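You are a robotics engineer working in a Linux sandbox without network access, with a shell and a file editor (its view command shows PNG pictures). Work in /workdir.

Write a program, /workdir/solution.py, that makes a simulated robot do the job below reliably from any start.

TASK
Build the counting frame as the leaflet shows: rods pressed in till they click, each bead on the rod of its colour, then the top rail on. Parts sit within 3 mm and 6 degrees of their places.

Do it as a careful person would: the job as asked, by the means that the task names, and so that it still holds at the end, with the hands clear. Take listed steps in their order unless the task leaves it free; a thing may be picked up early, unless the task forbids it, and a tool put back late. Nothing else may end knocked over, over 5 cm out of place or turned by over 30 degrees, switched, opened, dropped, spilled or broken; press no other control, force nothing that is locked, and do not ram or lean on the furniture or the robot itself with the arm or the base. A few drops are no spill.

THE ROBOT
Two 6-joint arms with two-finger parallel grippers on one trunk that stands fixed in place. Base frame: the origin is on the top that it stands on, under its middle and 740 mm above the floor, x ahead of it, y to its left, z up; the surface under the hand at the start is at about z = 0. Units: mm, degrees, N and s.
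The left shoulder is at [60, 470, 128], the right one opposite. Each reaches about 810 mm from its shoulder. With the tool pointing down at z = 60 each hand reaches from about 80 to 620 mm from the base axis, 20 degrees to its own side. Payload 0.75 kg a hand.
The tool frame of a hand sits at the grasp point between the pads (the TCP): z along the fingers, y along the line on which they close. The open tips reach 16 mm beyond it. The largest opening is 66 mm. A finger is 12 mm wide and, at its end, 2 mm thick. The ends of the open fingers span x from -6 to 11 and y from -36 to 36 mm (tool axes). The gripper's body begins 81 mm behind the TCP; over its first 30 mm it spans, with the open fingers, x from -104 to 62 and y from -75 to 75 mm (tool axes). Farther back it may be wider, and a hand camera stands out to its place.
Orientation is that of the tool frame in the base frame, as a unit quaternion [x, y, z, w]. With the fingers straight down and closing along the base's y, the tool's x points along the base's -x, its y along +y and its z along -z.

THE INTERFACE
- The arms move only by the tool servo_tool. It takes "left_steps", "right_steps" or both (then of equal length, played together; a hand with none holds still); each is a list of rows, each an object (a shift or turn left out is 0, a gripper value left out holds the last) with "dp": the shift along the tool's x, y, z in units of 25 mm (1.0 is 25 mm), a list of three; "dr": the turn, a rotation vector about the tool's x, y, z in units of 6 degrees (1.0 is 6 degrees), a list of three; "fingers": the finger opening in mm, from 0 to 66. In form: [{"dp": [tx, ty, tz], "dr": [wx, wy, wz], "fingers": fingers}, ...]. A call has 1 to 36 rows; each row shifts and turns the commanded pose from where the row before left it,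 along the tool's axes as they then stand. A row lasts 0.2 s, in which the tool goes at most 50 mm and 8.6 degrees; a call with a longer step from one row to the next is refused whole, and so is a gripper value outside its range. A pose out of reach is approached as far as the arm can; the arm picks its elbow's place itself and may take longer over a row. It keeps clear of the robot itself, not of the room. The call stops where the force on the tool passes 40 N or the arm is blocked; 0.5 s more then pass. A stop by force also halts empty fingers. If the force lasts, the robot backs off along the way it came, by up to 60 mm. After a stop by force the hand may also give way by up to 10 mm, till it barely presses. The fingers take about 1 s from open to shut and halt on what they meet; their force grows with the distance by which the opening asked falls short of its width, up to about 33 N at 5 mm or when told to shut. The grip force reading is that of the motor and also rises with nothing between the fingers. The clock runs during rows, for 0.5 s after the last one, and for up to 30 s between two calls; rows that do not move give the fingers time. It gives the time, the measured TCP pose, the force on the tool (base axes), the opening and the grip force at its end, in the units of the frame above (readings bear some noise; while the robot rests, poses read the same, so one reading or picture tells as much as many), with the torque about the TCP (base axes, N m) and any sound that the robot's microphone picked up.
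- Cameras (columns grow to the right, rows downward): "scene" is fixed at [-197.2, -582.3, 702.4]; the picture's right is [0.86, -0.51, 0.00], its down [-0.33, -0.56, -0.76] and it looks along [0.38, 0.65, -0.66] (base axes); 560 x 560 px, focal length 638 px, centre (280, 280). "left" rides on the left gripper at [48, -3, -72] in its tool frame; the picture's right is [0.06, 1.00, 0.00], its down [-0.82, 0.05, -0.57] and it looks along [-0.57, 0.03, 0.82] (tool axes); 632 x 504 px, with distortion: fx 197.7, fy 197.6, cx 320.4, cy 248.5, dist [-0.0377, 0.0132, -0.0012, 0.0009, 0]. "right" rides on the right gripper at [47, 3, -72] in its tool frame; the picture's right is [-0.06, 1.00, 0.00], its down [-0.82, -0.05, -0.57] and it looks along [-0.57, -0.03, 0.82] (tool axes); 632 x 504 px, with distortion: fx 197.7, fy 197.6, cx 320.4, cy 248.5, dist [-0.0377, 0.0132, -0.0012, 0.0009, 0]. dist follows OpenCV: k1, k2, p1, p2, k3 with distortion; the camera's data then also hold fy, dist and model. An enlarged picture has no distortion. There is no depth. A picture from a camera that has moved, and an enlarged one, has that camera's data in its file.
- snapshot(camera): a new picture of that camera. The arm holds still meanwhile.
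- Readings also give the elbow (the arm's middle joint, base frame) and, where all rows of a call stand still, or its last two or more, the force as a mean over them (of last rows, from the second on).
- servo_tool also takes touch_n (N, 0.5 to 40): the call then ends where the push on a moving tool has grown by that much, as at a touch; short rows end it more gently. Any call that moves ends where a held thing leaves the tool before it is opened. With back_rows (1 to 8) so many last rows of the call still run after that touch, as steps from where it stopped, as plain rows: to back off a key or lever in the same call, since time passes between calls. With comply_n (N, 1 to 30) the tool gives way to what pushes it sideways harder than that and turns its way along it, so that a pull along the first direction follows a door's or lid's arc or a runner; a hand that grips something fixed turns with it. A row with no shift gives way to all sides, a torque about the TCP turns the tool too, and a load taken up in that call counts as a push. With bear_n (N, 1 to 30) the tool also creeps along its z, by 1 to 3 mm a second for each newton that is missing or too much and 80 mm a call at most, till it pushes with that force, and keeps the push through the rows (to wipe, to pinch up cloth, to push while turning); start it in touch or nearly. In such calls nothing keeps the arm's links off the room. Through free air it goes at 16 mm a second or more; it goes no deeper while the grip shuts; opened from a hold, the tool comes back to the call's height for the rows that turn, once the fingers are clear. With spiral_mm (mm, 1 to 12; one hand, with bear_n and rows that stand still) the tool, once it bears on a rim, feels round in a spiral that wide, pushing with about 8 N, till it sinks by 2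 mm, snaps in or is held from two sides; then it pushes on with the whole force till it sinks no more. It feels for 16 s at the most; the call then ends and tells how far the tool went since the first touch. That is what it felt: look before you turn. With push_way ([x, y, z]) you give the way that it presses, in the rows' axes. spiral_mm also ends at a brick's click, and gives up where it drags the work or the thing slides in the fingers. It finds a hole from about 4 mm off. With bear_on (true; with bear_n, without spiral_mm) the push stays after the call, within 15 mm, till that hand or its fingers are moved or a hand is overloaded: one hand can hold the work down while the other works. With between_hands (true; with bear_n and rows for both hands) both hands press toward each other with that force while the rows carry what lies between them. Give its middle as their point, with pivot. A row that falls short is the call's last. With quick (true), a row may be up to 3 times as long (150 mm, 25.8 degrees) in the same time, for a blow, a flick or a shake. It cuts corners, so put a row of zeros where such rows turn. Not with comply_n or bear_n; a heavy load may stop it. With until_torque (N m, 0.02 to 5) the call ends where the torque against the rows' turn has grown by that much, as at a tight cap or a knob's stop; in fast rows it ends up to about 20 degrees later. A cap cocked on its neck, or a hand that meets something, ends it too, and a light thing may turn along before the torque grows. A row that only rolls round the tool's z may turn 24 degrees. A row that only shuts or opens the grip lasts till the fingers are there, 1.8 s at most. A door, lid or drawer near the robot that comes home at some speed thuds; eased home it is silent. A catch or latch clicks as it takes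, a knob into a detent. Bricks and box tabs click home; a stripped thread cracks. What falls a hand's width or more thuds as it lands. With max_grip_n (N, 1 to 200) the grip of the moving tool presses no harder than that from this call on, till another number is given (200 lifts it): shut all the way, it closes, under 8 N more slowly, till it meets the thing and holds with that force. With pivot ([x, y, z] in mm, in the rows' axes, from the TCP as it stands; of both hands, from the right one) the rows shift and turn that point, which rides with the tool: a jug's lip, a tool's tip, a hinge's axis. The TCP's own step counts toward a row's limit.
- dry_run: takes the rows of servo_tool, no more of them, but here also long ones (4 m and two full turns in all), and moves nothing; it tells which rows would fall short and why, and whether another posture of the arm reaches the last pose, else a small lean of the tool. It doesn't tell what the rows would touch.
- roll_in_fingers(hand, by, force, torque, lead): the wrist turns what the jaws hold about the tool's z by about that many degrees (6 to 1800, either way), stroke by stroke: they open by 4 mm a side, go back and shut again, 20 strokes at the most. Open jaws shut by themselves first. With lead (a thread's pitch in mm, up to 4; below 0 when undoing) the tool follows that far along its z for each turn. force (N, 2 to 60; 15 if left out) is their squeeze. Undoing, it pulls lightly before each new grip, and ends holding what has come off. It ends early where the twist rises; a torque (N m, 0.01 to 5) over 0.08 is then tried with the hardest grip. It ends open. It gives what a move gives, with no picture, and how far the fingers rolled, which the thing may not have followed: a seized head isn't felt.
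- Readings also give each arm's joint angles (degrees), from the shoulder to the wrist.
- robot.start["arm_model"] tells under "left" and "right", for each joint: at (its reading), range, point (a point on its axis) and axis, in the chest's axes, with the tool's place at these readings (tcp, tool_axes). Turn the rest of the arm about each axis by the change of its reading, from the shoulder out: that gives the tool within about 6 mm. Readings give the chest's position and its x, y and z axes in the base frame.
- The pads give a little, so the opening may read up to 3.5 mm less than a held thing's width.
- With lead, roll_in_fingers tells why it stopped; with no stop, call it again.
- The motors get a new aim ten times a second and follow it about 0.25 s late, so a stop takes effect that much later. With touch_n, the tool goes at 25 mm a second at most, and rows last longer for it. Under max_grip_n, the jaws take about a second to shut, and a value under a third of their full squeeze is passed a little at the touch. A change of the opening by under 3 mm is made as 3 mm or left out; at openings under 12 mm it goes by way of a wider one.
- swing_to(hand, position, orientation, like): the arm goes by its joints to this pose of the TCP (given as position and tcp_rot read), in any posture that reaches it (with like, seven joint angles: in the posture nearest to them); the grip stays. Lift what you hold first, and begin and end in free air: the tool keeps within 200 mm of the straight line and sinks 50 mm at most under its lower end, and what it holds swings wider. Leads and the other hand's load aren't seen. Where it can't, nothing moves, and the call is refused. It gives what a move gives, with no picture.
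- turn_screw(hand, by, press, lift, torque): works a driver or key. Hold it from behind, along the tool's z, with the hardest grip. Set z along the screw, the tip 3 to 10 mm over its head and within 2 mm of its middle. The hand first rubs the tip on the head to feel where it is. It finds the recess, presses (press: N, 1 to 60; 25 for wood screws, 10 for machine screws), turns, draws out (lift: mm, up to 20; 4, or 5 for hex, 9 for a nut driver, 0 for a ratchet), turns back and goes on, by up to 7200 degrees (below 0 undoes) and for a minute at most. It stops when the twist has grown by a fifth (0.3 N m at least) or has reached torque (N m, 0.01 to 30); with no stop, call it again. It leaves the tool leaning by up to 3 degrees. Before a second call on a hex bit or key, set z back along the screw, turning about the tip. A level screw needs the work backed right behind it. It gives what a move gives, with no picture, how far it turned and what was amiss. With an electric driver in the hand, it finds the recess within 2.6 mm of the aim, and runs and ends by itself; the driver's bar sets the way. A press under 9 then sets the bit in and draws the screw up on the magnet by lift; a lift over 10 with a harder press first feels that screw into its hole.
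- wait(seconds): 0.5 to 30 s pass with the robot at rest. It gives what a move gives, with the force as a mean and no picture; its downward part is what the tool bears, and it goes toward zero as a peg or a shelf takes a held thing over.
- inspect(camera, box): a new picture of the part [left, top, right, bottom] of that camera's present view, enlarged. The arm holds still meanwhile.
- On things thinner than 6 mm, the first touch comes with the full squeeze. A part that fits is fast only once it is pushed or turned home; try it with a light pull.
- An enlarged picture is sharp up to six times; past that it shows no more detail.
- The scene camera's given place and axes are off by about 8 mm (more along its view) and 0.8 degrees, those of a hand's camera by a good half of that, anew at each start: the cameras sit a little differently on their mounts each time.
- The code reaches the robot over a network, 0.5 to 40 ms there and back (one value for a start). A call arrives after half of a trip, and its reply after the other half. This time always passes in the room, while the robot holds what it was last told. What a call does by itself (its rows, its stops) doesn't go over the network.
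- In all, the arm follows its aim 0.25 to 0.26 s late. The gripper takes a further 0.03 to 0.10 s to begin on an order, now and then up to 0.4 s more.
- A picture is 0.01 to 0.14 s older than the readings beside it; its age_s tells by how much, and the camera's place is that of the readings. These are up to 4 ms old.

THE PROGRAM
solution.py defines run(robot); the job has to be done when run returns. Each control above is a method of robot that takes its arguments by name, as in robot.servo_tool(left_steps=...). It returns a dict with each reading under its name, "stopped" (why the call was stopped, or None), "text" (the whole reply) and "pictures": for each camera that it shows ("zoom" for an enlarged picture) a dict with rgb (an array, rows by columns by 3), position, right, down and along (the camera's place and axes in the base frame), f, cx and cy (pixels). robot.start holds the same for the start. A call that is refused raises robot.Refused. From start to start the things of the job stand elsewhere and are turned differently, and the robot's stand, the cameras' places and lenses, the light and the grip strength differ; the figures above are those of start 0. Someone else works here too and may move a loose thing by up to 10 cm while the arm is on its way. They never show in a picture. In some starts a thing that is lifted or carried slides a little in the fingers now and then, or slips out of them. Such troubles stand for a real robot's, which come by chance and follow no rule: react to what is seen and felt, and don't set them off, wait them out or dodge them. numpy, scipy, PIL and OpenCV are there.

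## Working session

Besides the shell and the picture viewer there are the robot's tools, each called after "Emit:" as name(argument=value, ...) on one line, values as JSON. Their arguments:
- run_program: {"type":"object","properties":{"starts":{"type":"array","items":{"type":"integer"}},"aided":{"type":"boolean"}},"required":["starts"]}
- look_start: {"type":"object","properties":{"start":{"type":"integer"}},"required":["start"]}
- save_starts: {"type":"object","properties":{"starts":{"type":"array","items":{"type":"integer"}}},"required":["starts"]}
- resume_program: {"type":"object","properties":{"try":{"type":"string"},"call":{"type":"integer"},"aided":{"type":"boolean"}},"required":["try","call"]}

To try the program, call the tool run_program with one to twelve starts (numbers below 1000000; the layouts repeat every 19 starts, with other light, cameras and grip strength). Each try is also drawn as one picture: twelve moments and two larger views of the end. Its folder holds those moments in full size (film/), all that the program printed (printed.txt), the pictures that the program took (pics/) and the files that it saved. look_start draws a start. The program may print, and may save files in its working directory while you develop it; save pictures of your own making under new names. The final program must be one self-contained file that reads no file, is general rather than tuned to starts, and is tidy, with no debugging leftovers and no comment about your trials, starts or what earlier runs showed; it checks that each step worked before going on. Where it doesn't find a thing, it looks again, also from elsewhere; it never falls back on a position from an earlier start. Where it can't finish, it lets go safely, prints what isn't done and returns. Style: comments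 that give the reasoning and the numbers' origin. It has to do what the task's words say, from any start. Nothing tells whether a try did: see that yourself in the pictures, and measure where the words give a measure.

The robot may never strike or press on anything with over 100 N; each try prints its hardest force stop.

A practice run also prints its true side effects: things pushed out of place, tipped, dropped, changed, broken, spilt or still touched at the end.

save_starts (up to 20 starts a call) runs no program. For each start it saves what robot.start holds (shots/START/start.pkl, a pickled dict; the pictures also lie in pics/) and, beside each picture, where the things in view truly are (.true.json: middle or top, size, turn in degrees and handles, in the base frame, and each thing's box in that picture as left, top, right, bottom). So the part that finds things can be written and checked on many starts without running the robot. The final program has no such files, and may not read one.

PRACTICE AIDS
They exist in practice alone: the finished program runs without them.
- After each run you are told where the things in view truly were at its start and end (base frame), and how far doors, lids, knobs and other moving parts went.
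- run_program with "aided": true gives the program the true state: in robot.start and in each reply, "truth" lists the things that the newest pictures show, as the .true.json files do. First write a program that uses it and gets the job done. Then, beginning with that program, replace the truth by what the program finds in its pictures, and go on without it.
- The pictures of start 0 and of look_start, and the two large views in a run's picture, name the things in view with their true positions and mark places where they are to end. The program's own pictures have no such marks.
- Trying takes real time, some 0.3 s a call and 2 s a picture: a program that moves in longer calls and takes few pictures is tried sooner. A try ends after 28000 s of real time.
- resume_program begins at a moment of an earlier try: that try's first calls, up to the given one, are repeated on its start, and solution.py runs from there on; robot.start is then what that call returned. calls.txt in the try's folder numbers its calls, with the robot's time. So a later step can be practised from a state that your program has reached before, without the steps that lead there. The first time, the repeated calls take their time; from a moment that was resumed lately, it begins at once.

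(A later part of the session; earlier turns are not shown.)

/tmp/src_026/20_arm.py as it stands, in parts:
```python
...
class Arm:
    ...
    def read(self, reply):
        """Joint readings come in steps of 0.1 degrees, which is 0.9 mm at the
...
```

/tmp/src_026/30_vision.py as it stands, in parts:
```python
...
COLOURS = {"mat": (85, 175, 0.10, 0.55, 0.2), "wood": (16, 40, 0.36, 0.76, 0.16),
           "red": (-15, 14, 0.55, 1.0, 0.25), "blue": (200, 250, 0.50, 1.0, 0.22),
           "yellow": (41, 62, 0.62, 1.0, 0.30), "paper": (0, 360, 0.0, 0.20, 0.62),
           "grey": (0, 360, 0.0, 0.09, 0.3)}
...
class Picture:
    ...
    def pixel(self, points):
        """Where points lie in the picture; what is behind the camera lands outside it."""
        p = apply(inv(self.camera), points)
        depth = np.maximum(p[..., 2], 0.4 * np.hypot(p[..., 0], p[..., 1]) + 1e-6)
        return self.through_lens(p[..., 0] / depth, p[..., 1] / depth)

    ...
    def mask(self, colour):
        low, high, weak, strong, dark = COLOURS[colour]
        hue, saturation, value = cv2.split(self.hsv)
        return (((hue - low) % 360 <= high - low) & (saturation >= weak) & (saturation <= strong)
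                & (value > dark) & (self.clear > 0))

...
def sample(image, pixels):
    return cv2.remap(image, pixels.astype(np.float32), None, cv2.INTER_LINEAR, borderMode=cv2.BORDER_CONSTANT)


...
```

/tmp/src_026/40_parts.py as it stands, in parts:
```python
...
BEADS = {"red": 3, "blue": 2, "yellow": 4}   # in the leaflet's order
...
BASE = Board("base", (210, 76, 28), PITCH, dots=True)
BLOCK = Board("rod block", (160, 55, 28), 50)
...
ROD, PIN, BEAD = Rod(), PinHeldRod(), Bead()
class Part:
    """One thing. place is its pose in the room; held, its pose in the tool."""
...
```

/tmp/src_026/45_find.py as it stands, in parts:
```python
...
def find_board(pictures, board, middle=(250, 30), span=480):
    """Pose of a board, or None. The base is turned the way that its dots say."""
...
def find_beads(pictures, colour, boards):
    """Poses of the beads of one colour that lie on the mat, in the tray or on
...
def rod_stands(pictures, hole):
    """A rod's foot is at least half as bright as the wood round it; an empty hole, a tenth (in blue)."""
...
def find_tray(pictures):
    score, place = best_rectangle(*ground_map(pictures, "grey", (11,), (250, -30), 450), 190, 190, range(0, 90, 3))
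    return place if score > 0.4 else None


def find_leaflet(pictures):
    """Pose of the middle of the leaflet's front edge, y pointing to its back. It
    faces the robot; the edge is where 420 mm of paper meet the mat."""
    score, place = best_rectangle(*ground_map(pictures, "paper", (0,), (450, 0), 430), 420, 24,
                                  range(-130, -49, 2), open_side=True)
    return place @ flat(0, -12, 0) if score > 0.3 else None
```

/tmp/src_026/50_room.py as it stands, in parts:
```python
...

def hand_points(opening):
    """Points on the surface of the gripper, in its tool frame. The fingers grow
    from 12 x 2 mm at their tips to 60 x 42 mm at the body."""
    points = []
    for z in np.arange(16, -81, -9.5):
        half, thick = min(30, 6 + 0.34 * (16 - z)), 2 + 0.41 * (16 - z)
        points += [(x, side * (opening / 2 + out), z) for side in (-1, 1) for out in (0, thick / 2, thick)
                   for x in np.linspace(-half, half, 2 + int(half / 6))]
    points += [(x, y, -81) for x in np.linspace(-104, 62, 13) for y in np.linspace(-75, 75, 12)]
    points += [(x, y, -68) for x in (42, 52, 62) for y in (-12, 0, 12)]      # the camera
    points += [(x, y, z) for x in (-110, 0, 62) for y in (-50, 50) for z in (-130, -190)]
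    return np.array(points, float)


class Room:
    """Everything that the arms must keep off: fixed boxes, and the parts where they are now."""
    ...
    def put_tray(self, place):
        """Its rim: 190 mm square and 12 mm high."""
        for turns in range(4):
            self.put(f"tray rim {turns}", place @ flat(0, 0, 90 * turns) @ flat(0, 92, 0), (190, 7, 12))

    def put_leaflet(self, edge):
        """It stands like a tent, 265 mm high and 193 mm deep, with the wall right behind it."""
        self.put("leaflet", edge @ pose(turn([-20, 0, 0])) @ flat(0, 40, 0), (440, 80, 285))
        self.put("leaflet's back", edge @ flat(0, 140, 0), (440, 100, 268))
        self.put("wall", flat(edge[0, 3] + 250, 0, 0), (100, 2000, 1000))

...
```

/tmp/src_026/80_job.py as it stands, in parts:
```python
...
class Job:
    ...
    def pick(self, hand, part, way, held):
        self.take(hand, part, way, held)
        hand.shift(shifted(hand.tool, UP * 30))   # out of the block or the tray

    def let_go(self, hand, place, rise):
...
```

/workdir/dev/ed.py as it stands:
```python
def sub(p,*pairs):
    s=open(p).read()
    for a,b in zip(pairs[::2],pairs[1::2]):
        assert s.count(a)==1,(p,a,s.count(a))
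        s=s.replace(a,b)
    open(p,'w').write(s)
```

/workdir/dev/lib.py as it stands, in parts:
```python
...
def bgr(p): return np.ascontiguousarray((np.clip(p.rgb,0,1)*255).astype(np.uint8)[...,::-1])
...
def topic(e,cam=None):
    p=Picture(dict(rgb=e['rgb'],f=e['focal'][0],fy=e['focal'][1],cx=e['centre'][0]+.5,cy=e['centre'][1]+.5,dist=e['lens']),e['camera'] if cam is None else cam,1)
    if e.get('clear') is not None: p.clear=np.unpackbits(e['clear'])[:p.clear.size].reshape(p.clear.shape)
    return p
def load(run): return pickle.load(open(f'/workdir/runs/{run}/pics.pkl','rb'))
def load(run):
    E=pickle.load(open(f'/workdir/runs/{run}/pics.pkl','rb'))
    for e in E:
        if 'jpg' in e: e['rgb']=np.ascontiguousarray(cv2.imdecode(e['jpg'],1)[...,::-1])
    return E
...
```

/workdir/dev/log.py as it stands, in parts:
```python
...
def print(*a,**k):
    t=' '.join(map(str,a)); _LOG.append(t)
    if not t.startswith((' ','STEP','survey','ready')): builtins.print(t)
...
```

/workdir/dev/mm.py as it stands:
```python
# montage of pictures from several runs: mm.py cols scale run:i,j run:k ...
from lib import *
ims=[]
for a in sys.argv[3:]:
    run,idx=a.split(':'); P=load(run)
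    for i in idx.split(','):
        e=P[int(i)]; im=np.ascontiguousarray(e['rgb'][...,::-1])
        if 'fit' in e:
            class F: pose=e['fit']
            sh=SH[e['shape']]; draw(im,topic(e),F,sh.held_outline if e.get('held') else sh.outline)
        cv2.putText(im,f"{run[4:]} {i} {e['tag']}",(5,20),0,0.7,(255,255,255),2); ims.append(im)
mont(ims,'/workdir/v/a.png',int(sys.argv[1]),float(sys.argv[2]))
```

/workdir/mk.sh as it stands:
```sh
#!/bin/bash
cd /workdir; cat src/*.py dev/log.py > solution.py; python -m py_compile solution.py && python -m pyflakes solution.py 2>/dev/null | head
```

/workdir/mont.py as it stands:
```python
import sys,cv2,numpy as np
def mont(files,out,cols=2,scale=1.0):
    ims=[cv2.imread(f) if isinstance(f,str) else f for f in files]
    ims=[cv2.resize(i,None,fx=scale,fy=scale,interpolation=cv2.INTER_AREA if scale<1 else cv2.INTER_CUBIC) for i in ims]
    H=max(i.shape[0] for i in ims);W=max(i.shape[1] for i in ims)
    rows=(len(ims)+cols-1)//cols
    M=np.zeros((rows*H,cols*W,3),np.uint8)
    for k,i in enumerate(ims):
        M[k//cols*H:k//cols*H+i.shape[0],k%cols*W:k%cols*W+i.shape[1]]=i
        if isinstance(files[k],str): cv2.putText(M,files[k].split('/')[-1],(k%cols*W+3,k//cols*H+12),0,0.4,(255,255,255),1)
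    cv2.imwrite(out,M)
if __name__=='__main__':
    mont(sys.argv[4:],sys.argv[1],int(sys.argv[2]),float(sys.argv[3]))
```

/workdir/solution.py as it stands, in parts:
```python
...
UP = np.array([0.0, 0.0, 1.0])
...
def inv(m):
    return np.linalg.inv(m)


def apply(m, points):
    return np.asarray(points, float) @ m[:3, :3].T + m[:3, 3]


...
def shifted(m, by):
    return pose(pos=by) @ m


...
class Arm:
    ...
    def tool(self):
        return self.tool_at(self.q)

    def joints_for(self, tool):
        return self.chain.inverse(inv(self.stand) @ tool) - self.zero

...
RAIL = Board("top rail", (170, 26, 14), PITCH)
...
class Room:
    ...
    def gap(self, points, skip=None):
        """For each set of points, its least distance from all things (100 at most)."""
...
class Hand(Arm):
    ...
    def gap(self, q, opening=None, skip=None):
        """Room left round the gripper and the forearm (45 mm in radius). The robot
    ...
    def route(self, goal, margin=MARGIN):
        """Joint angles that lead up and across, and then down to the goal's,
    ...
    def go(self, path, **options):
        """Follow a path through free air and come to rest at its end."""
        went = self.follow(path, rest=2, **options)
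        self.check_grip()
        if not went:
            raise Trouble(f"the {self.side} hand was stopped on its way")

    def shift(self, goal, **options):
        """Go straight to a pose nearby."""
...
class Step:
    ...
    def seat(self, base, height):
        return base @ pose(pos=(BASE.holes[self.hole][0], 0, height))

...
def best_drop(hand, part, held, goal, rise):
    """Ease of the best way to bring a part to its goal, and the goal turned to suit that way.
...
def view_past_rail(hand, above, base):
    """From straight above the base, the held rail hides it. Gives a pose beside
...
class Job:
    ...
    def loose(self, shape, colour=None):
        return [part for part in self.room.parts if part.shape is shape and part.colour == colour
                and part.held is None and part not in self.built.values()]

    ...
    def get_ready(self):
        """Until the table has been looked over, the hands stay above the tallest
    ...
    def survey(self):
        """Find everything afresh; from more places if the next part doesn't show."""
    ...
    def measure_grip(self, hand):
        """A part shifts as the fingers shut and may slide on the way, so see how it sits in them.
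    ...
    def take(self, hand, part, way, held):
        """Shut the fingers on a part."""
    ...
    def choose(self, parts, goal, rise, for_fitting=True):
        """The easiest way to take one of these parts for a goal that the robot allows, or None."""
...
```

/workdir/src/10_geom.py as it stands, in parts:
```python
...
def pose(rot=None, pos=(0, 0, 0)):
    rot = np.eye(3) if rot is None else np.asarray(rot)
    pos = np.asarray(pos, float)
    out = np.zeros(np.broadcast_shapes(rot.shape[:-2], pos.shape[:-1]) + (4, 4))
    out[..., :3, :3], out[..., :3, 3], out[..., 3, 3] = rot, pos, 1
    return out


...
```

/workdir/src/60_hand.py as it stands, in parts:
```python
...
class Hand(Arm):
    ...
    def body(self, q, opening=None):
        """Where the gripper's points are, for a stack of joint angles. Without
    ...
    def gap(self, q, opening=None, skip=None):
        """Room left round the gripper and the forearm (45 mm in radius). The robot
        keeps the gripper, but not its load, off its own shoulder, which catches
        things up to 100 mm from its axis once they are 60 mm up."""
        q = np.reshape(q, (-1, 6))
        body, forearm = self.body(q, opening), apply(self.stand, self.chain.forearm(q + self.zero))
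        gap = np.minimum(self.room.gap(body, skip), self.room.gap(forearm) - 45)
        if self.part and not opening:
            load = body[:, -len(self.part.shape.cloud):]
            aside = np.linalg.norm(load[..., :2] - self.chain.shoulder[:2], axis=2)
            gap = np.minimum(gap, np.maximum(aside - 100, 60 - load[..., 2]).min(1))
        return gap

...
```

```bash
cd /workdir && export PYTHONPATH=dev:$PYTHONPATH && python dev/mm.py 3 0.7 025_start5:-6,-5,-4,-3,-2,-1; grep -n "STEP top rail" -A60 runs/028_start11/log.txt | cut -c1-200
```

```text
125:STEP top rail t 635.9
126-  pick top rail left lean 10 at [106.81 301.66   0.  ] [ 73. -10. 147.   2.  55.  10.]
127-   [99] locate top rail: sup 1.00 d [ 0.51 -0.69  0.16] [ 0.01 -0.03  0.02]
128-   trim True [-0.19  0.09  0.59] [ 0.68  0.06 -0.02]
129-   [100] locate base: sup 0.64 d [-0.13  0.4   0.22] [-0.02 -0.06 -0.15]
130-   [101] grip: sup 0.82 d [ 0.93 -0.11 -1.49] [-0.13 -7.32  0.1 ] tip [ 1.82 -0.12 -1.44] w 25.2 g 25.3
131-   trim True [-0.23  0.35  0.74] [ 0.6  -0.03 -0.17]
132-   lower -0.9 click False F [-4.4  5.8 -0.6] lat/z/Fz/est: 0.6/19/5/3 0.5/16/2/0 0.5/12/-3/-2 0.5/11/1/0 0.8/9/-0/-0 0.6/7/3/0 0.7/4/-1/-1 tilt [ 0.23 -0.58 -0.16]
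133-   lower 5.5 click False F [ 1.4  0.2 17.3] lat/z/Fz/est: 0.6/3/2/2 0.5/1/3/2 0.5/0/6/5 0.5/1/7/8 0.4/1/11/11 0.5/0/17/14 tilt [ 0.65 -0.21 -0.13]
134-   [102] locate base: sup 0.79 d [ 0.16 -0.22 -0.08] [-0.05 -0.02  0.01]
135-   [103] locate top rail: sup 0.93 d [0.2  0.35 0.07] [-0.02 -0.08 -0.2 ]
136-The counting frame is built.
```

View /workdir/v/a.png

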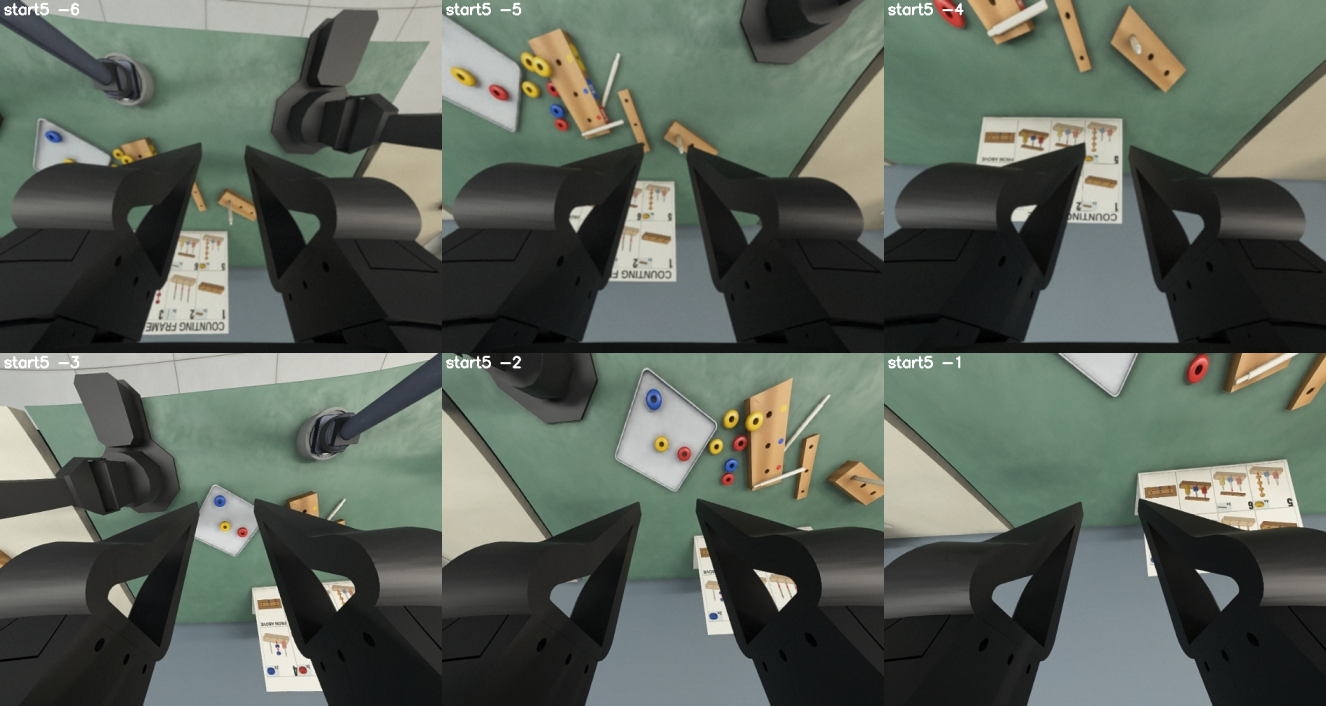

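```bash
cd /workdir && for f in runs/02[2-8]*/log.txt; do awk -v f=$(dirname $f | xargs basename) '/pick top rail/{p=$0} /grip: sup/&&/w 25/&&p{print f, substr(p,17,75), "|", substr($0,index($0,"sup"),62); p=""}' $f; done
```

```text
022_start10 left lean 10 at [144.26 353.84   0.  ] [ 28. -11. 147.   6.  53.  34.] | sup 0.52 d [ 0.02 -0.95  0.12] [-0.1  -0.25  0.95] tip [ 0.05 
022_start10 left lean 10 at [280.  25.   0.] [ 68.  38.  74. -11.  74. -63.] | sup 0.74 d [-0.26  0.01 -0.34] [0.35 0.13 0.02] tip [-0.27  0.
022_start23 left lean 0 at [115.26 293.09   0.  ] [ 73. -16. 151.   1.  43.   5.] | sup 0.83 d [-0.76 -0.11  0.41] [-0.09 -0.5   0.39] tip [-0.7  
022_start26 left lean 0 at [183.4  345.59   0.  ] [ 45. -18. 154.   1.  45. -84.] | sup 0.86 d [-0.22  0.1   0.54] [ 0.12 -0.12  0.03] tip [-0.2  
022_start31 left lean 0 at [455.43  57.17   0.  ] [ 46.  53.  46.  -0.  83. 138.] | sup 0.79 d [-0.67 -0.16  0.21] [-0.23  0.25  0.02] tip [-0.7  
022_start33 left lean 0 at [260.81 241.61   0.  ] [ 48.   5. 128.   1.  50.  79.] | sup 0.83 d [ 0.66 -0.49  0.63] [-0.24 -0.35 -0.18] tip [ 0.7  
023_start35 left lean 0 at [332.95 -45.52   0.  ] [ 62.  57.  37.   0.  88. -28.] | sup 0.81 d [-0.9  -0.37 -0.57] [-0.02 -0.05  0.08] tip [-0.9  
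023_start40 left lean 10 at [335.2  334.06   0.  ] [ 28.  11. 120.   2.  58. -10.] | sup 0.78 d [ 0.06  0.03 -1.27] [0.08 0.   0.18] tip [ 0.06  0.
023_start43 left lean 0 at [327.14 143.83   0.  ] [ 51.  22. 101.   3.  59.  74.] | sup 0.86 d [-0.1  -0.25  0.68] [-0.04 -0.37  0.06] tip [-0.06 
023_start46 left lean 0 at [108.75 233.13   0.  ] [ 78.  -5. 141.  -1.  45. -70.] | sup 0.80 d [ 0.02 -0.07  0.87] [ 0.18 -0.24  0.26] tip [ 0.05 
023_start49 left lean 10 at [106.74 300.85   0.  ] [ 73. -10. 147.   2.  55.  10.] | sup 0.24 d [-0.01 -0.95  0.06] [ 0.3  -4.72 -2.66] tip [ 0.56 
023_start49 left lean 0 at [161.1  174.14   0.  ] [ 72.   6. 127.  -1.  49. -88.] | sup 0.84 d [0.21 0.09 1.16] [ 0.14 -0.16 -0.37] tip [0.23 0.11
023_start50 left lean 0 at [455.6   57.51   0.  ] [ 46.  53.  46.  -0.  82. 138.] | sup 0.79 d [-0.47 -0.11  1.77] [ 0.11 -0.05  0.  ] tip [-0.46 
023_start51 left lean 0 at [227.07 288.6    0.  ] [ 47.  -4. 140.   0.  45.  -3.] | sup 0.77 d [ 0.58 -0.02  0.38] [ 0.01 -0.91  0.  ] tip [ 0.69 
023_start53 left lean 0 at [142.6  289.81   0.  ] [ 65. -13. 149.  -1.  43. -12.] | sup 0.81 d [-0.47  0.14  0.85] [-0.23 -0.63  0.18] tip [-0.39 
023_start55 left lean 0 at [126.32 236.65   0.  ] [ 74.  -5. 140.  -1.  45. -30.] | sup 0.84 d [-0.9  -0.35  0.58] [-0.01 -0.51 -0.23] tip [-0.83 
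023_start58 left lean 0 at [245.49 315.61   0.  ] [ 40.  -6. 141.  -3.  46.  85.] | sup 0.74 d [-0.68  0.06  2.29] [-0.08  0.93 -0.29] tip [-0.79 
023_start61 left lean 20 at [113.87 321.37   0.  ] [ 65.  -6. 144.   5.  60.   9.] | sup 0.26 d [-2.75 -0.72 -0.82] [ 0.05 -0.12 -0.  ] tip [-2.74 
023_start64 left lean 0 at [183.31 345.29   0.  ] [ 45. -18. 154.   0.  45. -84.] | sup 0.89 d [ 0.4  -0.    0.87] [-0.06 -0.07 -0.28] tip [ 0.41 
024_start35 left lean 0 at [334.06 -44.11   0.  ] [ 62.  57.  38.   0.  87. -26.] | sup 0.81 d [ 0.2  -0.5   2.47] [ 0.13 -0.69  0.12] tip [ 0.29 
024_start49 left lean 10 at [106.53 302.13   0.  ] [ 73. -10. 147.   2.  55.  10.] | sup 0.84 d [0.34 0.28 0.41] [-0.27 -7.54 -0.07] tip [1.26 0.25
024_start50 left lean 0 at [455.57  56.74   0.  ] [ 46.  53.  46.  -0.  83. 138.] | sup 0.80 d [-0.1  -0.32  0.7 ] [0.12 0.   0.05] tip [-0.11 -0.
026_start13 left lean 0 at [227.06 288.88   0.  ] [ 47.  -5. 140.   0.  45.  -2.] | sup 0.80 d [0.14 0.15 1.1 ] [-0.09 -1.14 -0.11] tip [0.28 0.14
026_start15 left lean 0 at [142.92 289.57   0.  ] [ 65. -13. 149.  -0.  43. -12.] | sup 0.82 d [0.09 0.1  0.64] [-0.12 -0.75  0.38] tip [0.18 0.08
026_start19 left lean 0 at [-17.87 193.31   0.  ] [106.   2. 132.   3.  50.  81.] | sup 0.88 d [0.02 0.51 0.23] [-0.63  0.02 -0.17] tip [0.02 0.43
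026_start49 left lean 10 at [106.6  301.49   0.  ] [ 73. -10. 147.   2.  55.  10.] | sup 0.87 d [1.57 0.18 1.34] [-0.12 -8.13 -0.01] tip [2.56 0.16
026_start61 left lean 20 at [114.45 321.15   0.  ] [ 64.  -6. 144.   5.  60.   9.] | sup 0.88 d [ 1.04 -0.12  0.8 ] [-0.43 -9.35 -0.02] tip [ 2.18 
026_start61 left lean 0 at [ 80.87 299.97   0.  ] [ 83. -19. 154.   1.  43.  82.] | sup 0.83 d [-0.31 -0.08  1.45] [-0.3   0.09 -0.04] tip [-0.32 
028_start11 left lean 10 at [106.81 301.66   0.  ] [ 73. -10. 147.   2.  55.  10.] | sup 0.82 d [ 0.93 -0.11 -1.49] [-0.13 -7.32  0.1 ] tip [ 1.82 
```

```bash
cd /workdir && cat > dev/rail_exp.py <<'EOF'

# ---- dev experiment: where does the rail turn in the fingers?
def _run(robot):
    job=Job(robot); job.get_ready(); job.survey()
    step=job.todo[-1]
    plan=job.choose(job.loose(RAIL),step.seat(job.base.place,step.free),step.rise)
    hand,part=plan[:2]; job.take(*plan); job.measure_grip(hand)
    def rep():
        job.measure_grip(hand); T=hand.tool@part.held; c=apply(T,RAIL.corners)
        print(' at',hand.tool[:3,3].round(),hand.q.round(),'r',np.linalg.norm(c[:,:2]-hand.chain.shoulder[:2],axis=1).min().round(),'z',c[:,2].min().round(),c[:,2].max().round(),'gap',hand.gap(hand.q).round())
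        robot.inspect(camera='scene',box=[0,60,280,340])
    for k in range(3):
        hand.shift(shifted(hand.tool,UP*10)); rep()
    _,way=best_drop(hand,part,part.held,step.seat(job.base.place,step.free),step.rise)
    view=view_past_rail(hand,shifted(way@inv(part.held),UP*step.rise),job.base.place)
    path=np.vstack(hand.route(hand.joints_for(view)))
    for q in path[:9]:
        hand.go([q]); rep()
EOF
cat src/*.py dev/log.py dev/rail_exp.py > solution.py
```

```text
(no output)
```

Emit:
run_program(starts=[11])

```text
start 11: the program ran to its end; ended at 163 s after 184 calls; force stops 0; side effects: frame rail is still touched; picture: runs/029_start11/film.png
truly, at the start (base frame, mm): counting frame base middle [215.0, 94.0, 14.0], turned 19.0 degrees; top rail middle [99.0, 301.0, 7.0], turned 117.0 degrees; bead middle [30.0, -171.0, 12.0], turned -59.0 degrees; bead middle [57.0, -221.0, 12.0], turned -59.0 degrees; bead middle [86.0, -268.0, 12.0], turned -59.0 degrees; bead middle [74.0, -141.0, 12.0], turned -59.0 degrees; bead middle [108.0, -186.0, 12.0], turned -59.0 degrees; bead middle [136.0, -241.0, 12.0], turned -59.0 degrees; bead middle [129.0, -108.0, 12.0], turned -59.0 degrees; bead middle [160.0, -161.0, 12.0], turned -59.0 degrees; bead middle [186.0, -209.0, 12.0], turned -59.0 degrees; rod middle [268.0, 348.0, 69.0], turned -108.0 degrees; rod middle [253.0, 301.0, 69.0], turned -108.0 degrees; rod middle [238.0, 253.0, 69.0], turned -108.0 degrees; leaflet middle [454.0, 28.0, 133.0], turned -94.0 degrees; rod block middle [253.0, 301.0, 14.0], turned -108.0 degrees
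truly, at the end (base frame, mm): counting frame base middle [215.0, 94.0, 14.0], turned 19.0 degrees; top rail middle [110.0, 256.0, 116.0], turned 117.0 degrees; bead middle [30.0, -171.0, 12.0], turned -59.0 degrees; bead middle [57.0, -221.0, 12.0], turned -59.0 degrees; bead middle [86.0, -268.0, 12.0], turned -59.0 degrees; bead middle [74.0, -141.0, 12.0], turned -59.0 degrees; bead middle [108.0, -186.0, 12.0], turned -59.0 degrees; bead middle [136.0, -241.0, 12.0], turned -59.0 degrees; bead middle [129.0, -108.0, 12.0], turned -59.0 degrees; bead middle [160.0, -161.0, 12.0], turned -59.0 degrees; bead middle [186.0, -209.0, 12.0], turned -59.0 degrees; rod middle [268.0, 348.0, 69.0], turned -108.0 degrees; rod middle [253.0, 301.0, 69.0], turned -108.0 degrees; rod middle [238.0, 253.0, 69.0], turned -108.0 degrees; rod block middle [253.0, 301.0, 14.0], turned -108.0 degrees; leaflet middle [454.0, 28.0, 133.0], turned -94.0 degrees
```

```bash
cd /workdir && ./mk.sh; cut -c1-130 runs/029_start11/log.txt; ls runs/029_start11/pics | tail -30 | tr '\n' ' '
```

```text
ready [[-0.0, -0.6, -0.3, -0.4, -1.2, -0.4], [-0.8, -0.6, -0.0, 3.0, -2.3, -0.4]] [222.99  95.01] 19.316538656540672
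survey: [('base', [224.0, 95.0, 0.0]), ('rod block', [261.0, 302.0, 0.0]), ('top rail', [107.0, 302.0, 0.0]), ('rod', [246.0, 254.
  pick top rail left lean 10 at [106.8  301.56   0.  ] [ 73. -10. 147.   2.  55.  10.]
   [24] locate top rail: sup 1.00 d [ 0.17 -0.69  0.09] [-0.   -0.01  0.05]
   trim True [0.31 0.06 0.25] [ 0.53  0.16 -0.04]
   [25] grip: sup 0.86 d [ 0.54 -0.13  0.74] [ 0.23 -0.91 -0.08] tip [ 0.66 -0.11  0.74] w 25.2 g 24.8
   [26] grip: sup 0.85 d [-0.    0.02  0.01] [ 0.15 -0.05 -0.  ] tip [0.   0.03 0.01] w 25.2 g 24.9
 at [107. 300.  28.] [ 73. -11. 146.   2.  58.  10.] r 89.0 z 10.0 24.0 gap [3.]
   [27] grip: sup 0.85 d [ 0.02 -0.   -0.01] [ 0.05  0.01 -0.01] tip [ 0.02  0.   -0.01] w 25.2 g 25.2
 at [107. 300.  39.] [ 73. -13. 145.   2.  61.  10.] r 89.0 z 20.0 35.0 gap [13.]
   [28] grip: sup 0.87 d [ 0.27 -0.01  0.55] [-0.12 -7.65  0.13] tip [ 1.21 -0.02  0.62] w 25.2 g 25.0
 at [107. 300.  49.] [ 73. -15. 144.   2.  63.  10.] r 89.0 z 20.0 56.0 gap [13.]
   [29] grip: sup 0.86 d [0.02 0.01 0.04] [-0.14 -0.61  0.04] tip [ 0.09 -0.01  0.05] w 25.2 g 25.3
 at [110. 289.  48.] [ 74. -12. 142.   2.  63.  10.] r 100.0 z 18.0 57.0 gap [11.]
   [30] grip: sup 0.86 d [-0.01 -0.   -0.01] [ 0.03 -0.02 -0.01] tip [-0.01  0.   -0.01] w 25.2 g 24.7
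 at [113. 279.  47.] [ 73. -10. 140.   2.  63.  10.] r 111.0 z 17.0 56.0 gap [11.]
   [31] grip: sup 0.88 d [ 0.06 -0.01 -0.04] [-0.11  0.    0.  ] tip [ 0.06 -0.03 -0.04] w 25.2 g 25.0
 at [116. 268.  47.] [ 73.  -8. 138.   2.  63.  10.] r 123.0 z 17.0 55.0 gap [20.]
   [32] grip: sup 0.86 d [-0.05 -0.    0.02] [-0.02 -0.01  0.  ] tip [-0.05 -0.01  0.02] w 25.2 g 25.3
 at [119. 257.  47.] [ 73.  -6. 136.   2.  63.  10.] r 134.0 z 17.0 55.0 gap [31.]
   [33] grip: sup 0.88 d [ 0.02  0.   -0.01] [-0.03 -0.01  0.  ] tip [ 0.02 -0.   -0.01] w 25.2 g 24.8
 at [119. 257.  48.] [ 74.  -6. 136.   2.  63.  10.] r 134.0 z 18.0 56.0 gap [31.]
   [34] grip: sup 0.88 d [ 0.03 -0.01 -0.02] [-0.01  0.01 -0.  ] tip [ 0.03 -0.01 -0.02] w 25.2 g 25.3
 at [119. 257.  48.] [ 74.  -6. 136.   2.  63.  10.] r 134.0 z 18.0 56.0 gap [31.]
   [35] grip: sup 0.84 d [-0.06  0.04  0.06] [0.34 0.08 0.  ] tip [-0.07  0.08  0.06] w 25.2 g 24.9
 at [118. 258.  74.] [ 74. -10. 133.   2.  69.  10.] r 132.0 z 44.0 81.0 gap [32.]
   [36] grip: sup 0.86 d [-0.02 -0.01  0.05] [-0.14 -0.05  0.  ] tip [-0.01 -0.02  0.05] w 25.2 g 25.4
 at [118. 257. 100.] [ 74. -12. 130.   2.  75.  11.] r 133.0 z 71.0 108.0 gap [33.]
   [37] grip: sup 0.82 d [-0.02  0.    0.02] [ 0.12 -0.01 -0.01] tip [-0.02  0.02  0.02] w 25.2 g 25.0
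 at [118. 256. 127.] [ 74. -14. 127.   2.  81.  11.] r 135.0 z 97.0 135.0 gap [35.]
183_zoom.json 183_zoom.png 186_left.json 186_left.png 187_zoom.json 187_zoom.png 189_left.json 189_left.png 190_zoom.json 190_zoom.png 192_left.json 192_left.png 193_zoom.json 193_zoom.png 195_left.json 195_left.png 196_zoom.json 196_zoom.png 198_left.json 198_left.png 199_zoom.json 199_zoom.png 202_left.json 202_left.png 203_zoom.json 203_zoom.png 205_left.json 205_left.png 206_zoom.json 206_zoom.png 
```

```bash
cd /workdir && ls runs/029_start11/pics | grep png | tail -32 | tr '\n' ' '; python - <<'EOF'
import cv2,glob,json,numpy as np
fs=sorted(glob.glob('runs/029_start11/pics/*_zoom.png'))[-12:]
print(fs)
ims=[cv2.imread(f) for f in fs]
print([i.shape for i in ims])
cv2.imwrite('v/a.png',np.hstack([ims[1],ims[2]]))
EOF
```

```text
119_left.png 124_left.png 133_right.png 139_right.png 144_right.png 158_left.png 160_zoom.png 165_left.png 168_left.png 169_zoom.png 171_left.png 172_zoom.png 174_left.png 175_zoom.png 179_left.png 180_zoom.png 182_left.png 183_zoom.png 186_left.png 187_zoom.png 189_left.png 190_zoom.png 192_left.png 193_zoom.png 195_left.png 196_zoom.png 198_left.png 199_zoom.png 202_left.png 203_zoom.png 205_left.png 206_zoom.png ['runs/029_start11/pics/169_zoom.png', 'runs/029_start11/pics/172_zoom.png', 'runs/029_start11/pics/175_zoom.png', 'runs/029_start11/pics/180_zoom.png', 'runs/029_start11/pics/183_zoom.png', 'runs/029_start11/pics/187_zoom.png', 'runs/029_start11/pics/190_zoom.png', 'runs/029_start11/pics/193_zoom.png', 'runs/029_start11/pics/196_zoom.png', 'runs/029_start11/pics/199_zoom.png', 'runs/029_start11/pics/203_zoom.png', 'runs/029_start11/pics/206_zoom.png']
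[(560, 560, 3), (560, 560, 3), (560, 560, 3), (560, 560, 3), (560, 560, 3), (560, 560, 3), (560, 560, 3), (560, 560, 3), (560, 560, 3), (560, 560, 3), (560, 560, 3), (560, 560, 3)]
```

View /workdir/v/a.png

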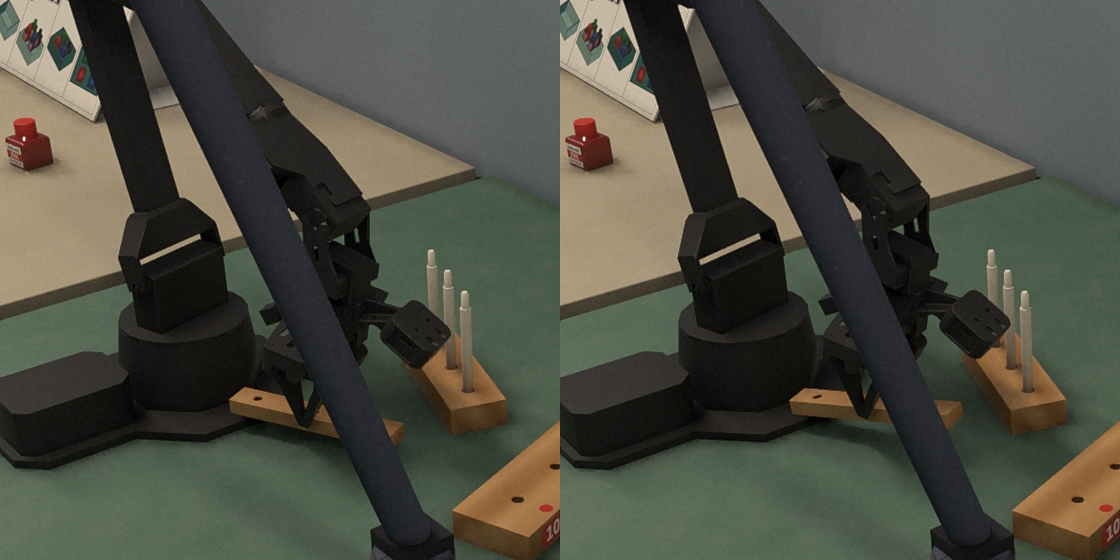

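```bash
cd /workdir && export PYTHONPATH=dev:$PYTHONPATH && python - <<'EOF'
from ed import sub
sub('src/60_hand.py',
'''        things up to 100 mm from its axis once they are 60 mm up."""''','''        things up to 100 mm from its axis once they are 33 mm up."""''',
'''np.maximum(aside - 100, 60 - load[..., 2])''','''np.maximum(aside - 100, 33 - load[..., 2])''',
'''        gap = np.minimum(self.room.gap(body, skip), self.room.gap(forearm) - 45)
''','''        gap = np.min([self.room.gap(body, skip), self.room.gap(forearm) - 45, body[:, :len(HOUSING), 2].min(1)], 0)
''',
'''        """Room left round the gripper and the forearm (45 mm in radius). The robot
        keeps the gripper, but not its load, off its own shoulder, which catches
''','''        """Room left round the gripper and the forearm (45 mm in radius); only the
        fingers may come near the table. The robot
        keeps the gripper, but not its load, off its own shoulder, which catches
''')
sub('src/60_hand.py','''        """Room left round the gripper and the forearm (45 mm in radius); only the
        fingers may come near the table. The robot
        keeps the gripper, but not its load, off its own shoulder, which catches
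        things up to 100 mm from its axis once they are 33 mm up."""''',
'''        """Room left round the gripper and the forearm (45 mm in radius); only the
        fingers may come near the table. The robot keeps the gripper, but not its
        load, off its own shoulder, which catches things up to 100 mm from its
        axis once they are 33 mm up."""''')
sub('src/50_room.py','''def hand_points(opening):''','''# Points on the gripper's body in its tool frame: its front, the camera and its back.
HOUSING = [*product(np.linspace(-104, 62, 13), np.linspace(-75, 75, 12), [-81]),
           *product((42, 52, 62), (-12, 0, 12), [-68]), *product((-110, 0, 62), (-50, 50), (-130, -190))]


def hand_points(opening):''',
'''    """Points on the surface of the gripper, in its tool frame. The fingers grow
    from 12 x 2 mm at their tips to 60 x 42 mm at the body."""
    points = []
''','''    """The body's points and the fingers', which grow from 12 x 2 mm at their
    tips to 60 x 42 mm at the body."""
    points = list(HOUSING)
''',
'''    points += [(x, y, -81) for x in np.linspace(-104, 62, 13) for y in np.linspace(-75, 75, 12)]
    points += [(x, y, -68) for x in (42, 52, 62) for y in (-12, 0, 12)]      # the camera
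    points += [(x, y, z) for x in (-110, 0, 62) for y in (-50, 50) for z in (-130, -190)]
''','')
sub('src/80_job.py','''        self.take(hand, part, way, held)
        hand.shift(shifted(hand.tool, UP * 30))   # out of the block or the tray
''','''        """Take a part and lift it out of the block or the tray; less far under the arm's own shoulder."""
        self.take(hand, part, way, held)
        lifts = [shifted(hand.tool, UP * rise) for rise in (30, 13)]
        hand.shift(max(lifts, key=lambda tool: min(3, hand.gap(hand.joints_for(tool))[0])))
''')
EOF
cat > dev/t40.py <<'EOF'
from lib import *
import time
from scipy import ndimage
TR={3:dict(rod=[(294,142,62),(260,170,90),(261,190,69)]),5:dict(rod=[(217,87,5),(322,56,33),(337,262,69)]),8:dict(rod=[(296,336,25),(436,209,5),(316,239,69)]),17:dict(rod=[(257,225,5),(301,150,5),(394,179,69)])}
def thin(p):
    b=cv2.GaussianBlur(p.rgb[...,2],(0,0),0.7); th=cv2.morphologyEx(b,cv2.MORPH_TOPHAT,np.ones((15,15),np.uint8))
    return th/(b+1e-3)
ims=[]
for r in TR:
    P=load(f'025_start{r}'); ps=[topic(e) for e in P[-6:]]
    for k in (1,4):
        p=ps[k]; h,s,v=cv2.split(p.hsv); m=(thin(p)>0.2)&(s<0.3)&(v>0.45)&((h<84)|(s<0.1))
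        im=bgr(p).copy(); im[m]=(255,0,255); ims.append(im[:260])
mont(ims,'/workdir/v/a.png',2,1.0)
EOF
python dev/t40.py
```

```text
(no output)
```

View /workdir/v/a.png

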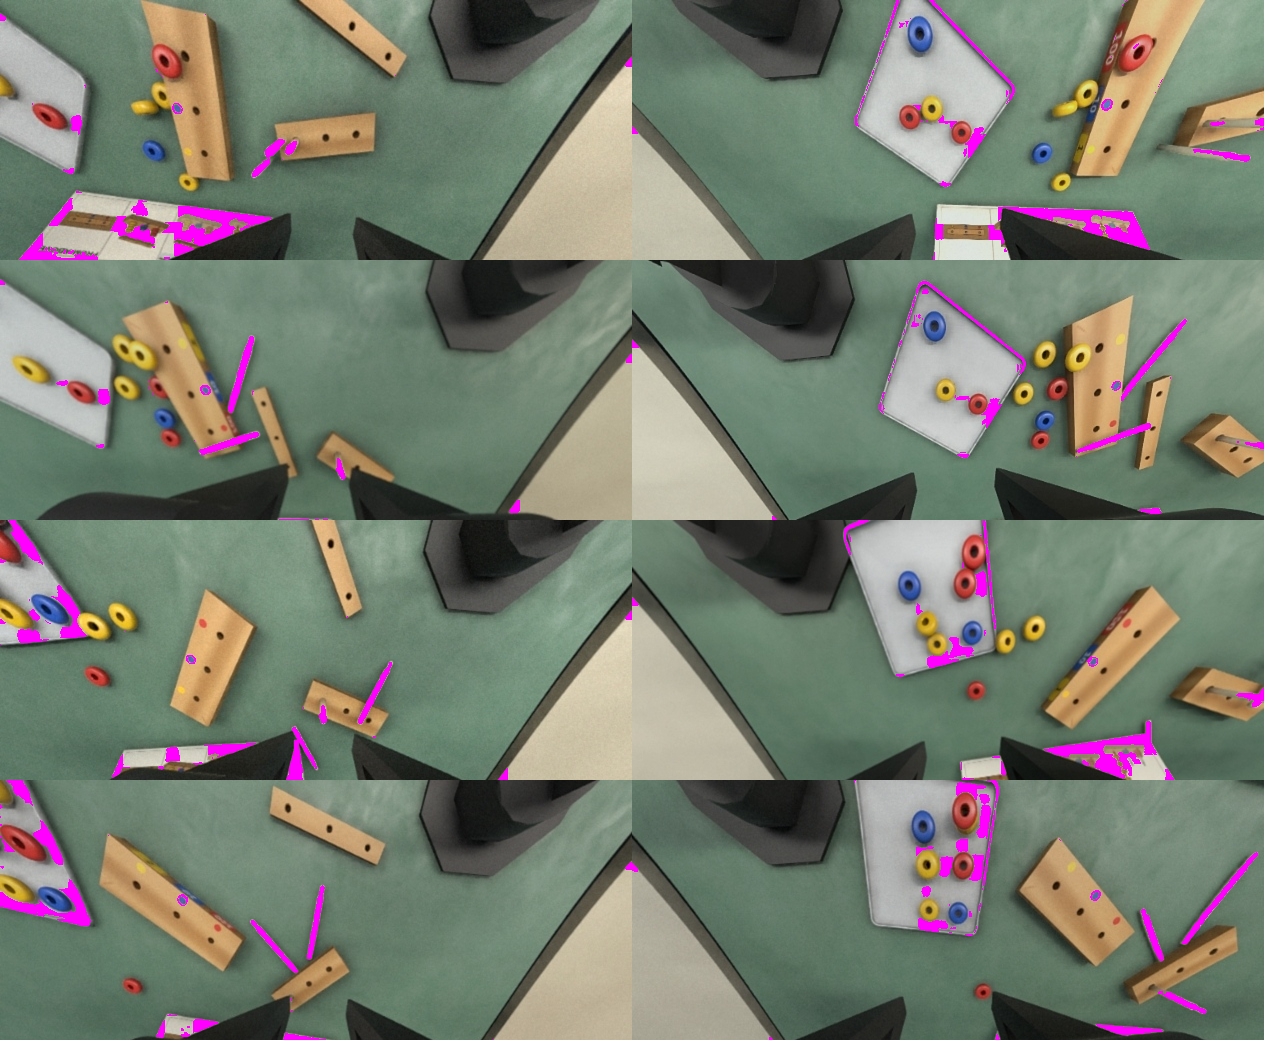

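```bash
cd /workdir && export PYTHONPATH=dev:$PYTHONPATH && cat > dev/t41.py <<'EOF'
from lib import *
import time,re
from scipy import ndimage
COLOURS['rod']=(30,84,0.03,0.28,0.48)
def clusters(pictures,colour,room):
    cells=np.mgrid[-100:560:4.0,-440:440:4.0,4:130:4.0].transpose(1,2,3,0)
    votes=0
    for p in pictures:
        m=p.mask(colour); signs=np.where(m,1,-0.5*(p.hsv[...,2]>0.3)*p.clear).astype(np.float32)
        votes=votes+sample(signs,p.pixel(cells.reshape(len(cells),-1,3))).reshape(cells.shape[:3])
    solid=votes>1.3
    solid[solid]=room.gap(cells[solid][:,None])>3
    labels,n=ndimage.label(solid,np.ones((3,3,3)))
    cnt=np.bincount(labels.ravel()); cnt[0]=0
    return [cells[labels==k] for k in np.argsort(-cnt)[:6] if cnt[k]>12]
def truth(r):
    return open(f'runs/025_start{r}/printed.txt').read()
for r in (3,5,8,17):
    P=load(f'025_start{r}'); ps=[topic(e) for e in P[-6:]]
    room=Room(); base=Part(BASE,find_board(ps,BASE)); room.put_leaflet(find_leaflet(ps)); t=find_tray(ps)
    if t is not None: room.put_tray(t)
    room.parts=[base]+[Part(b,pl) for b in(BLOCK,RAIL) if (pl:=find_board(ps,b)) is not None]
    boards=list(room.parts)
    for blk in [p for p in boards if p.shape is BLOCK]:
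        room.parts+=[Part(ROD,pose(pos=h-UP*21)) for h in apply(blk.place,BLOCK.holes) if rod_stands(ps,h)]
    for c in BEADS: room.parts+=[Part(BEAD,pl,c) for pl in find_beads(ps,c,boards)]
    print(r,[(str(p),p.place[:3,3].round().tolist()) for p in room.parts])
    for c in ('rod','red','blue','yellow'):
        t=time.time()
        for pts in clusters(ps,c,room):
            m=pts.mean(0); V=np.linalg.svd(pts-m,full_matrices=False)[2]; e=np.ptp((pts-m)@V.T,axis=0)
            print('   ',c,len(pts),m.round(),'axis',V[0],'ext',e.round())
    print('  t',time.time()-t)
EOF
python dev/t41.py
```

```text
3 [('base', [221.0, 32.0, 0.0]), ('rod block', [248.0, 238.0, 0.0]), ('top rail', [115.0, 264.0, 0.0]), ('rod', [256.0, 189.0, 7.0]), ('red bead', [247.0, -217.0, 4.0]), ('red bead', [220.0, -300.0, 4.0]), ('red bead', [168.0, 14.0, 28.0]), ('blue bead', [127.0, -269.0, 4.0]), ('blue bead', [287.0, -75.0, 2.0]), ('yellow bead', [210.0, -263.0, 2.0]), ('yellow bead', [340.0, -26.0, 2.0])]
    rod 18409 [398. -58.  80.] axis [0.12 0.99 0.02] ext [414. 139.  95.]
    rod 678 [402. 148. 109.] axis [0.54 0.03 0.84] ext [68. 58. 36.]
    rod 129 [255. 168.  84.] axis [ 0.01 -0.06 -1.  ] ext [92. 24. 12.]
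    rod 127 [288. 140.  73.] axis [-0.01  0.01  1.  ] ext [96. 17.  7.]
    rod 115 [296. 183.  34.] axis [ 0.    0.03 -1.  ] ext [72. 11. 12.]
    rod 64 [292. 160.  53.] axis [ 0.01  0.01 -1.  ] ext [104.   9.   5.]
    red 152 [ 213. -293.   34.] axis [-0.29  0.08  0.95] ext [41. 28. 23.]
    red 56 [167.  14.  51.] axis [ 0.99 -0.1  -0.1 ] ext [25. 20. 13.]
    red 56 [ 243. -210.   27.] axis [ 0.88 -0.43 -0.22] ext [26. 19. 13.]
    red 31 [173. -10.  12.] axis [-0.04  0.02 -1.  ] ext [20. 16.  8.]
    blue 139 [ 126. -265.   35.] axis [0.01 0.02 1.  ] ext [40. 26. 22.]
    blue 37 [285. -72.  26.] axis [ 1.   -0.05 -0.06] ext [24. 16.  9.]
    yellow 610 [214. -37.  24.] axis [-0.4   0.82  0.4 ] ext [98. 55. 29.]
    yellow 230 [330.  -0.  51.] axis [ 0.14 -0.62 -0.77] ext [107.  26.  22.]
    yellow 120 [ 205. -261.   34.] axis [ 0.29 -0.01 -0.96] ext [40. 24. 23.]
    yellow 40 [326. -62.  68.] axis [-0.09 -0.38  0.92] ext [60. 21.  5.]
  t 0.35901570320129395
5 [('base', [256.0, 12.0, 0.0]), ('rod block', [371.0, 312.0, 0.0]), ('top rail', [325.0, 149.0, 0.0]), ('rod', [346.0, 269.0, 7.0]), ('red bead', [267.0, -186.0, 4.0]), ('blue bead', [158.0, -252.0, 3.0]), ('blue bead', [300.0, -61.0, 2.0]), ('yellow bead', [241.0, -240.0, 3.0]), ('yellow bead', [254.0, -107.0, 2.0]), ('yellow bead', [201.0, -81.0, 2.0])]
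    rod 33490 [519.  83.  81.] axis [-0.02  1.    0.04] ext [434. 156. 110.]
    rod 624 [330.  71.  38.] axis [-0.3   0.95 -0.13] ext [124.  70.  16.]
    rod 297 [218.  89.  16.] axis [ 0.93 -0.37 -0.08] ext [106.  64.  10.]
    rod 41 [ 226. -238.   14.] axis [0.18 0.98 0.07] ext [46. 25. 18.]
    rod 34 [-92. 107.  34.] axis [0.28 0.46 0.84] ext [52. 23.  4.]
    rod 29 [-98. 158.  18.] axis [-0.19  0.76 -0.62] ext [35. 25.  4.]
    red 397 [333. -68.  25.] axis [ 0.26  0.45 -0.85] ext [93. 36. 30.]
    red 141 [253. -50.  16.] axis [-0.13  0.53  0.84] ext [37. 26. 14.]
    red 139 [ 260. -188.   34.] axis [ 0.44  0.31 -0.84] ext [50. 28. 20.]
    red 60 [329. -31.  48.] axis [-0.1   0.22 -0.97] ext [31. 18. 16.]
    red 57 [248. -90. 104.] axis [0.01 0.52 0.86] ext [30. 18.  8.]
    blue 156 [ 154. -249.   36.] axis [-0.08 -0.04  1.  ] ext [41. 26. 25.]
    blue 67 [299. -58.  24.] axis [ 0.91  0.22 -0.35] ext [22. 19. 17.]
    yellow 551 [207. -50.  34.] axis [ 0.13 -0.68 -0.72] ext [102.  43.  35.]
    yellow 95 [ 236. -240.   35.] axis [ 0.41  0.04 -0.91] ext [41. 20. 20.]
    yellow 43 [ 255. -106.   24.] axis [0.25 0.91 0.33] ext [23. 20. 12.]
    yellow 29 [ 240. -139.   98.] axis [-0.01  0.36  0.93] ext [24. 16. 12.]
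  t 0.358532190322876
8 [('base', [275.0, 30.0, 0.0]), ('rod block', [336.0, 284.0, 0.0]), ('top rail', [109.0, 234.0, 0.0]), ('rod', [319.0, 237.0, 7.0]), ('blue bead', [144.0, -293.0, 4.0]), ('blue bead', [209.0, -200.0, 4.0]), ('yellow bead', [207.0, -95.0, 2.0])]
    rod 28996 [440. -13.  82.] axis [ 0.14 -0.99 -0.02] ext [448. 140. 169.]
    rod 866 [309. 320.  52.] axis [ 0.31 -0.4   0.86] ext [150. 101.  12.]
    rod 185 [ 206. -267.   16.] axis [0.94 0.33 0.03] ext [74. 50. 34.]
    rod 42 [475. 229.  18.] axis [ 0.52  0.04 -0.85] ext [42. 15.  5.]
    rod 39 [354. 238.  32.] axis [ 0.27 -0.02 -0.96] ext [46. 15.  7.]
    rod 21 [307. 235. 116.] axis [ 0.05  0.04 -1.  ] ext [36. 13.  3.]
    red 972 [ 130. -205.   31.] axis [-0.06 -0.06  1.  ] ext [106.  63.  32.]
    red 416 [ 297. -193.   22.] axis [ 0.47  0.1  -0.88] ext [77. 32. 29.]
    blue 147 [ 142. -288.   36.] axis [ 0.07 -0.13 -0.99] ext [46. 25. 21.]
    blue 62 [ 206. -194.   27.] axis [ 0.98 -0.17 -0.08] ext [22. 20. 13.]
    blue 14 [ 197. -205.   57.] axis [ 0.02 -0.22 -0.98] ext [20.  9.  5.]
    yellow 988 [ 202. -265.   30.] axis [ 0.36 -0.04 -0.93] ext [111.  60.  31.]
    yellow 582 [ 218. -130.   29.] axis [ 0.27 -0.66 -0.7 ] ext [101.  32.  32.]
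    yellow 232 [203. -79.  33.] axis [ 0.22 -0.72 -0.65] ext [76. 27. 26.]
    yellow 51 [314. -55.  37.] axis [ 0.08  0.45 -0.89] ext [72. 14.  7.]
    yellow 48 [ 187. -165.   90.] axis [ 0.28 -0.13 -0.95] ext [22. 19. 11.]
    yellow 43 [ 213. -134.  112.] axis [0.05 0.6  0.8 ] ext [26. 14.  9.]
  t 0.3387596607208252
17 [('base', [251.0, -14.0, 0.0]), ('rod block', [362.0, 215.0, 0.0]), ('top rail', [128.0, 237.0, 0.0]), ('rod', [395.0, 177.0, 7.0]), ('red bead', [180.0, -207.0, 4.0]), ('red bead', [127.0, -203.0, 5.0]), ('red bead', [395.0, -171.0, 3.0]), ('blue bead', [244.0, -218.0, 4.0]), ('blue bead', [133.0, -263.0, 4.0]), ('yellow bead', [184.0, -263.0, 2.0]), ('yellow bead', [236.0, -268.0, 4.0])]
    rod 31702 [494.  89.  85.] axis [0.1  0.99 0.01] ext [455. 129. 160.]
    rod 530 [259. 221.  35.] axis [ 0.81 -0.11 -0.58] ext [141. 108.  13.]
    rod 310 [308. 161.  24.] axis [ 0.73  0.42 -0.54] ext [137.  84.  21.]
    rod 256 [ 178. -252.   30.] axis [-0.38 -0.55 -0.74] ext [81. 58. 63.]
    rod 160 [222. 145.  77.] axis [ 0.2   0.73 -0.66] ext [103.  47.   4.]
    rod 122 [ 230. -259.   19.] axis [ 0.97 -0.02  0.25] ext [46. 47. 42.]
    red 314 [ 123. -204.   40.] axis [ 0.05  0.09 -1.  ] ext [58. 29. 28.]
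    red 122 [ 176. -207.   35.] axis [-0.2  -0.27  0.94] ext [45. 24. 22.]
    red 119 [ 384. -172.   32.] axis [ 0.6   0.43 -0.68] ext [44. 25. 17.]
    red 111 [ 145. -211.  106.] axis [ 0.15  0.05 -0.99] ext [57. 18. 17.]
    blue 142 [ 132. -260.   37.] axis [-0.01  0.05  1.  ] ext [45. 24. 24.]
    blue 62 [ 240. -212.   27.] axis [ 0.92 -0.3  -0.26] ext [25. 23. 12.]
    yellow 331 [ 173. -259.   37.] axis [-0.07  0.1   0.99] ext [77. 33. 31.]
    yellow 124 [ 230. -264.   34.] axis [-0.34 -0.09  0.94] ext [50. 25. 23.]
    yellow 109 [ 187. -256.  110.] axis [ 0.25 -0.13 -0.96] ext [52. 17. 16.]
  t 0.44164299964904785
```

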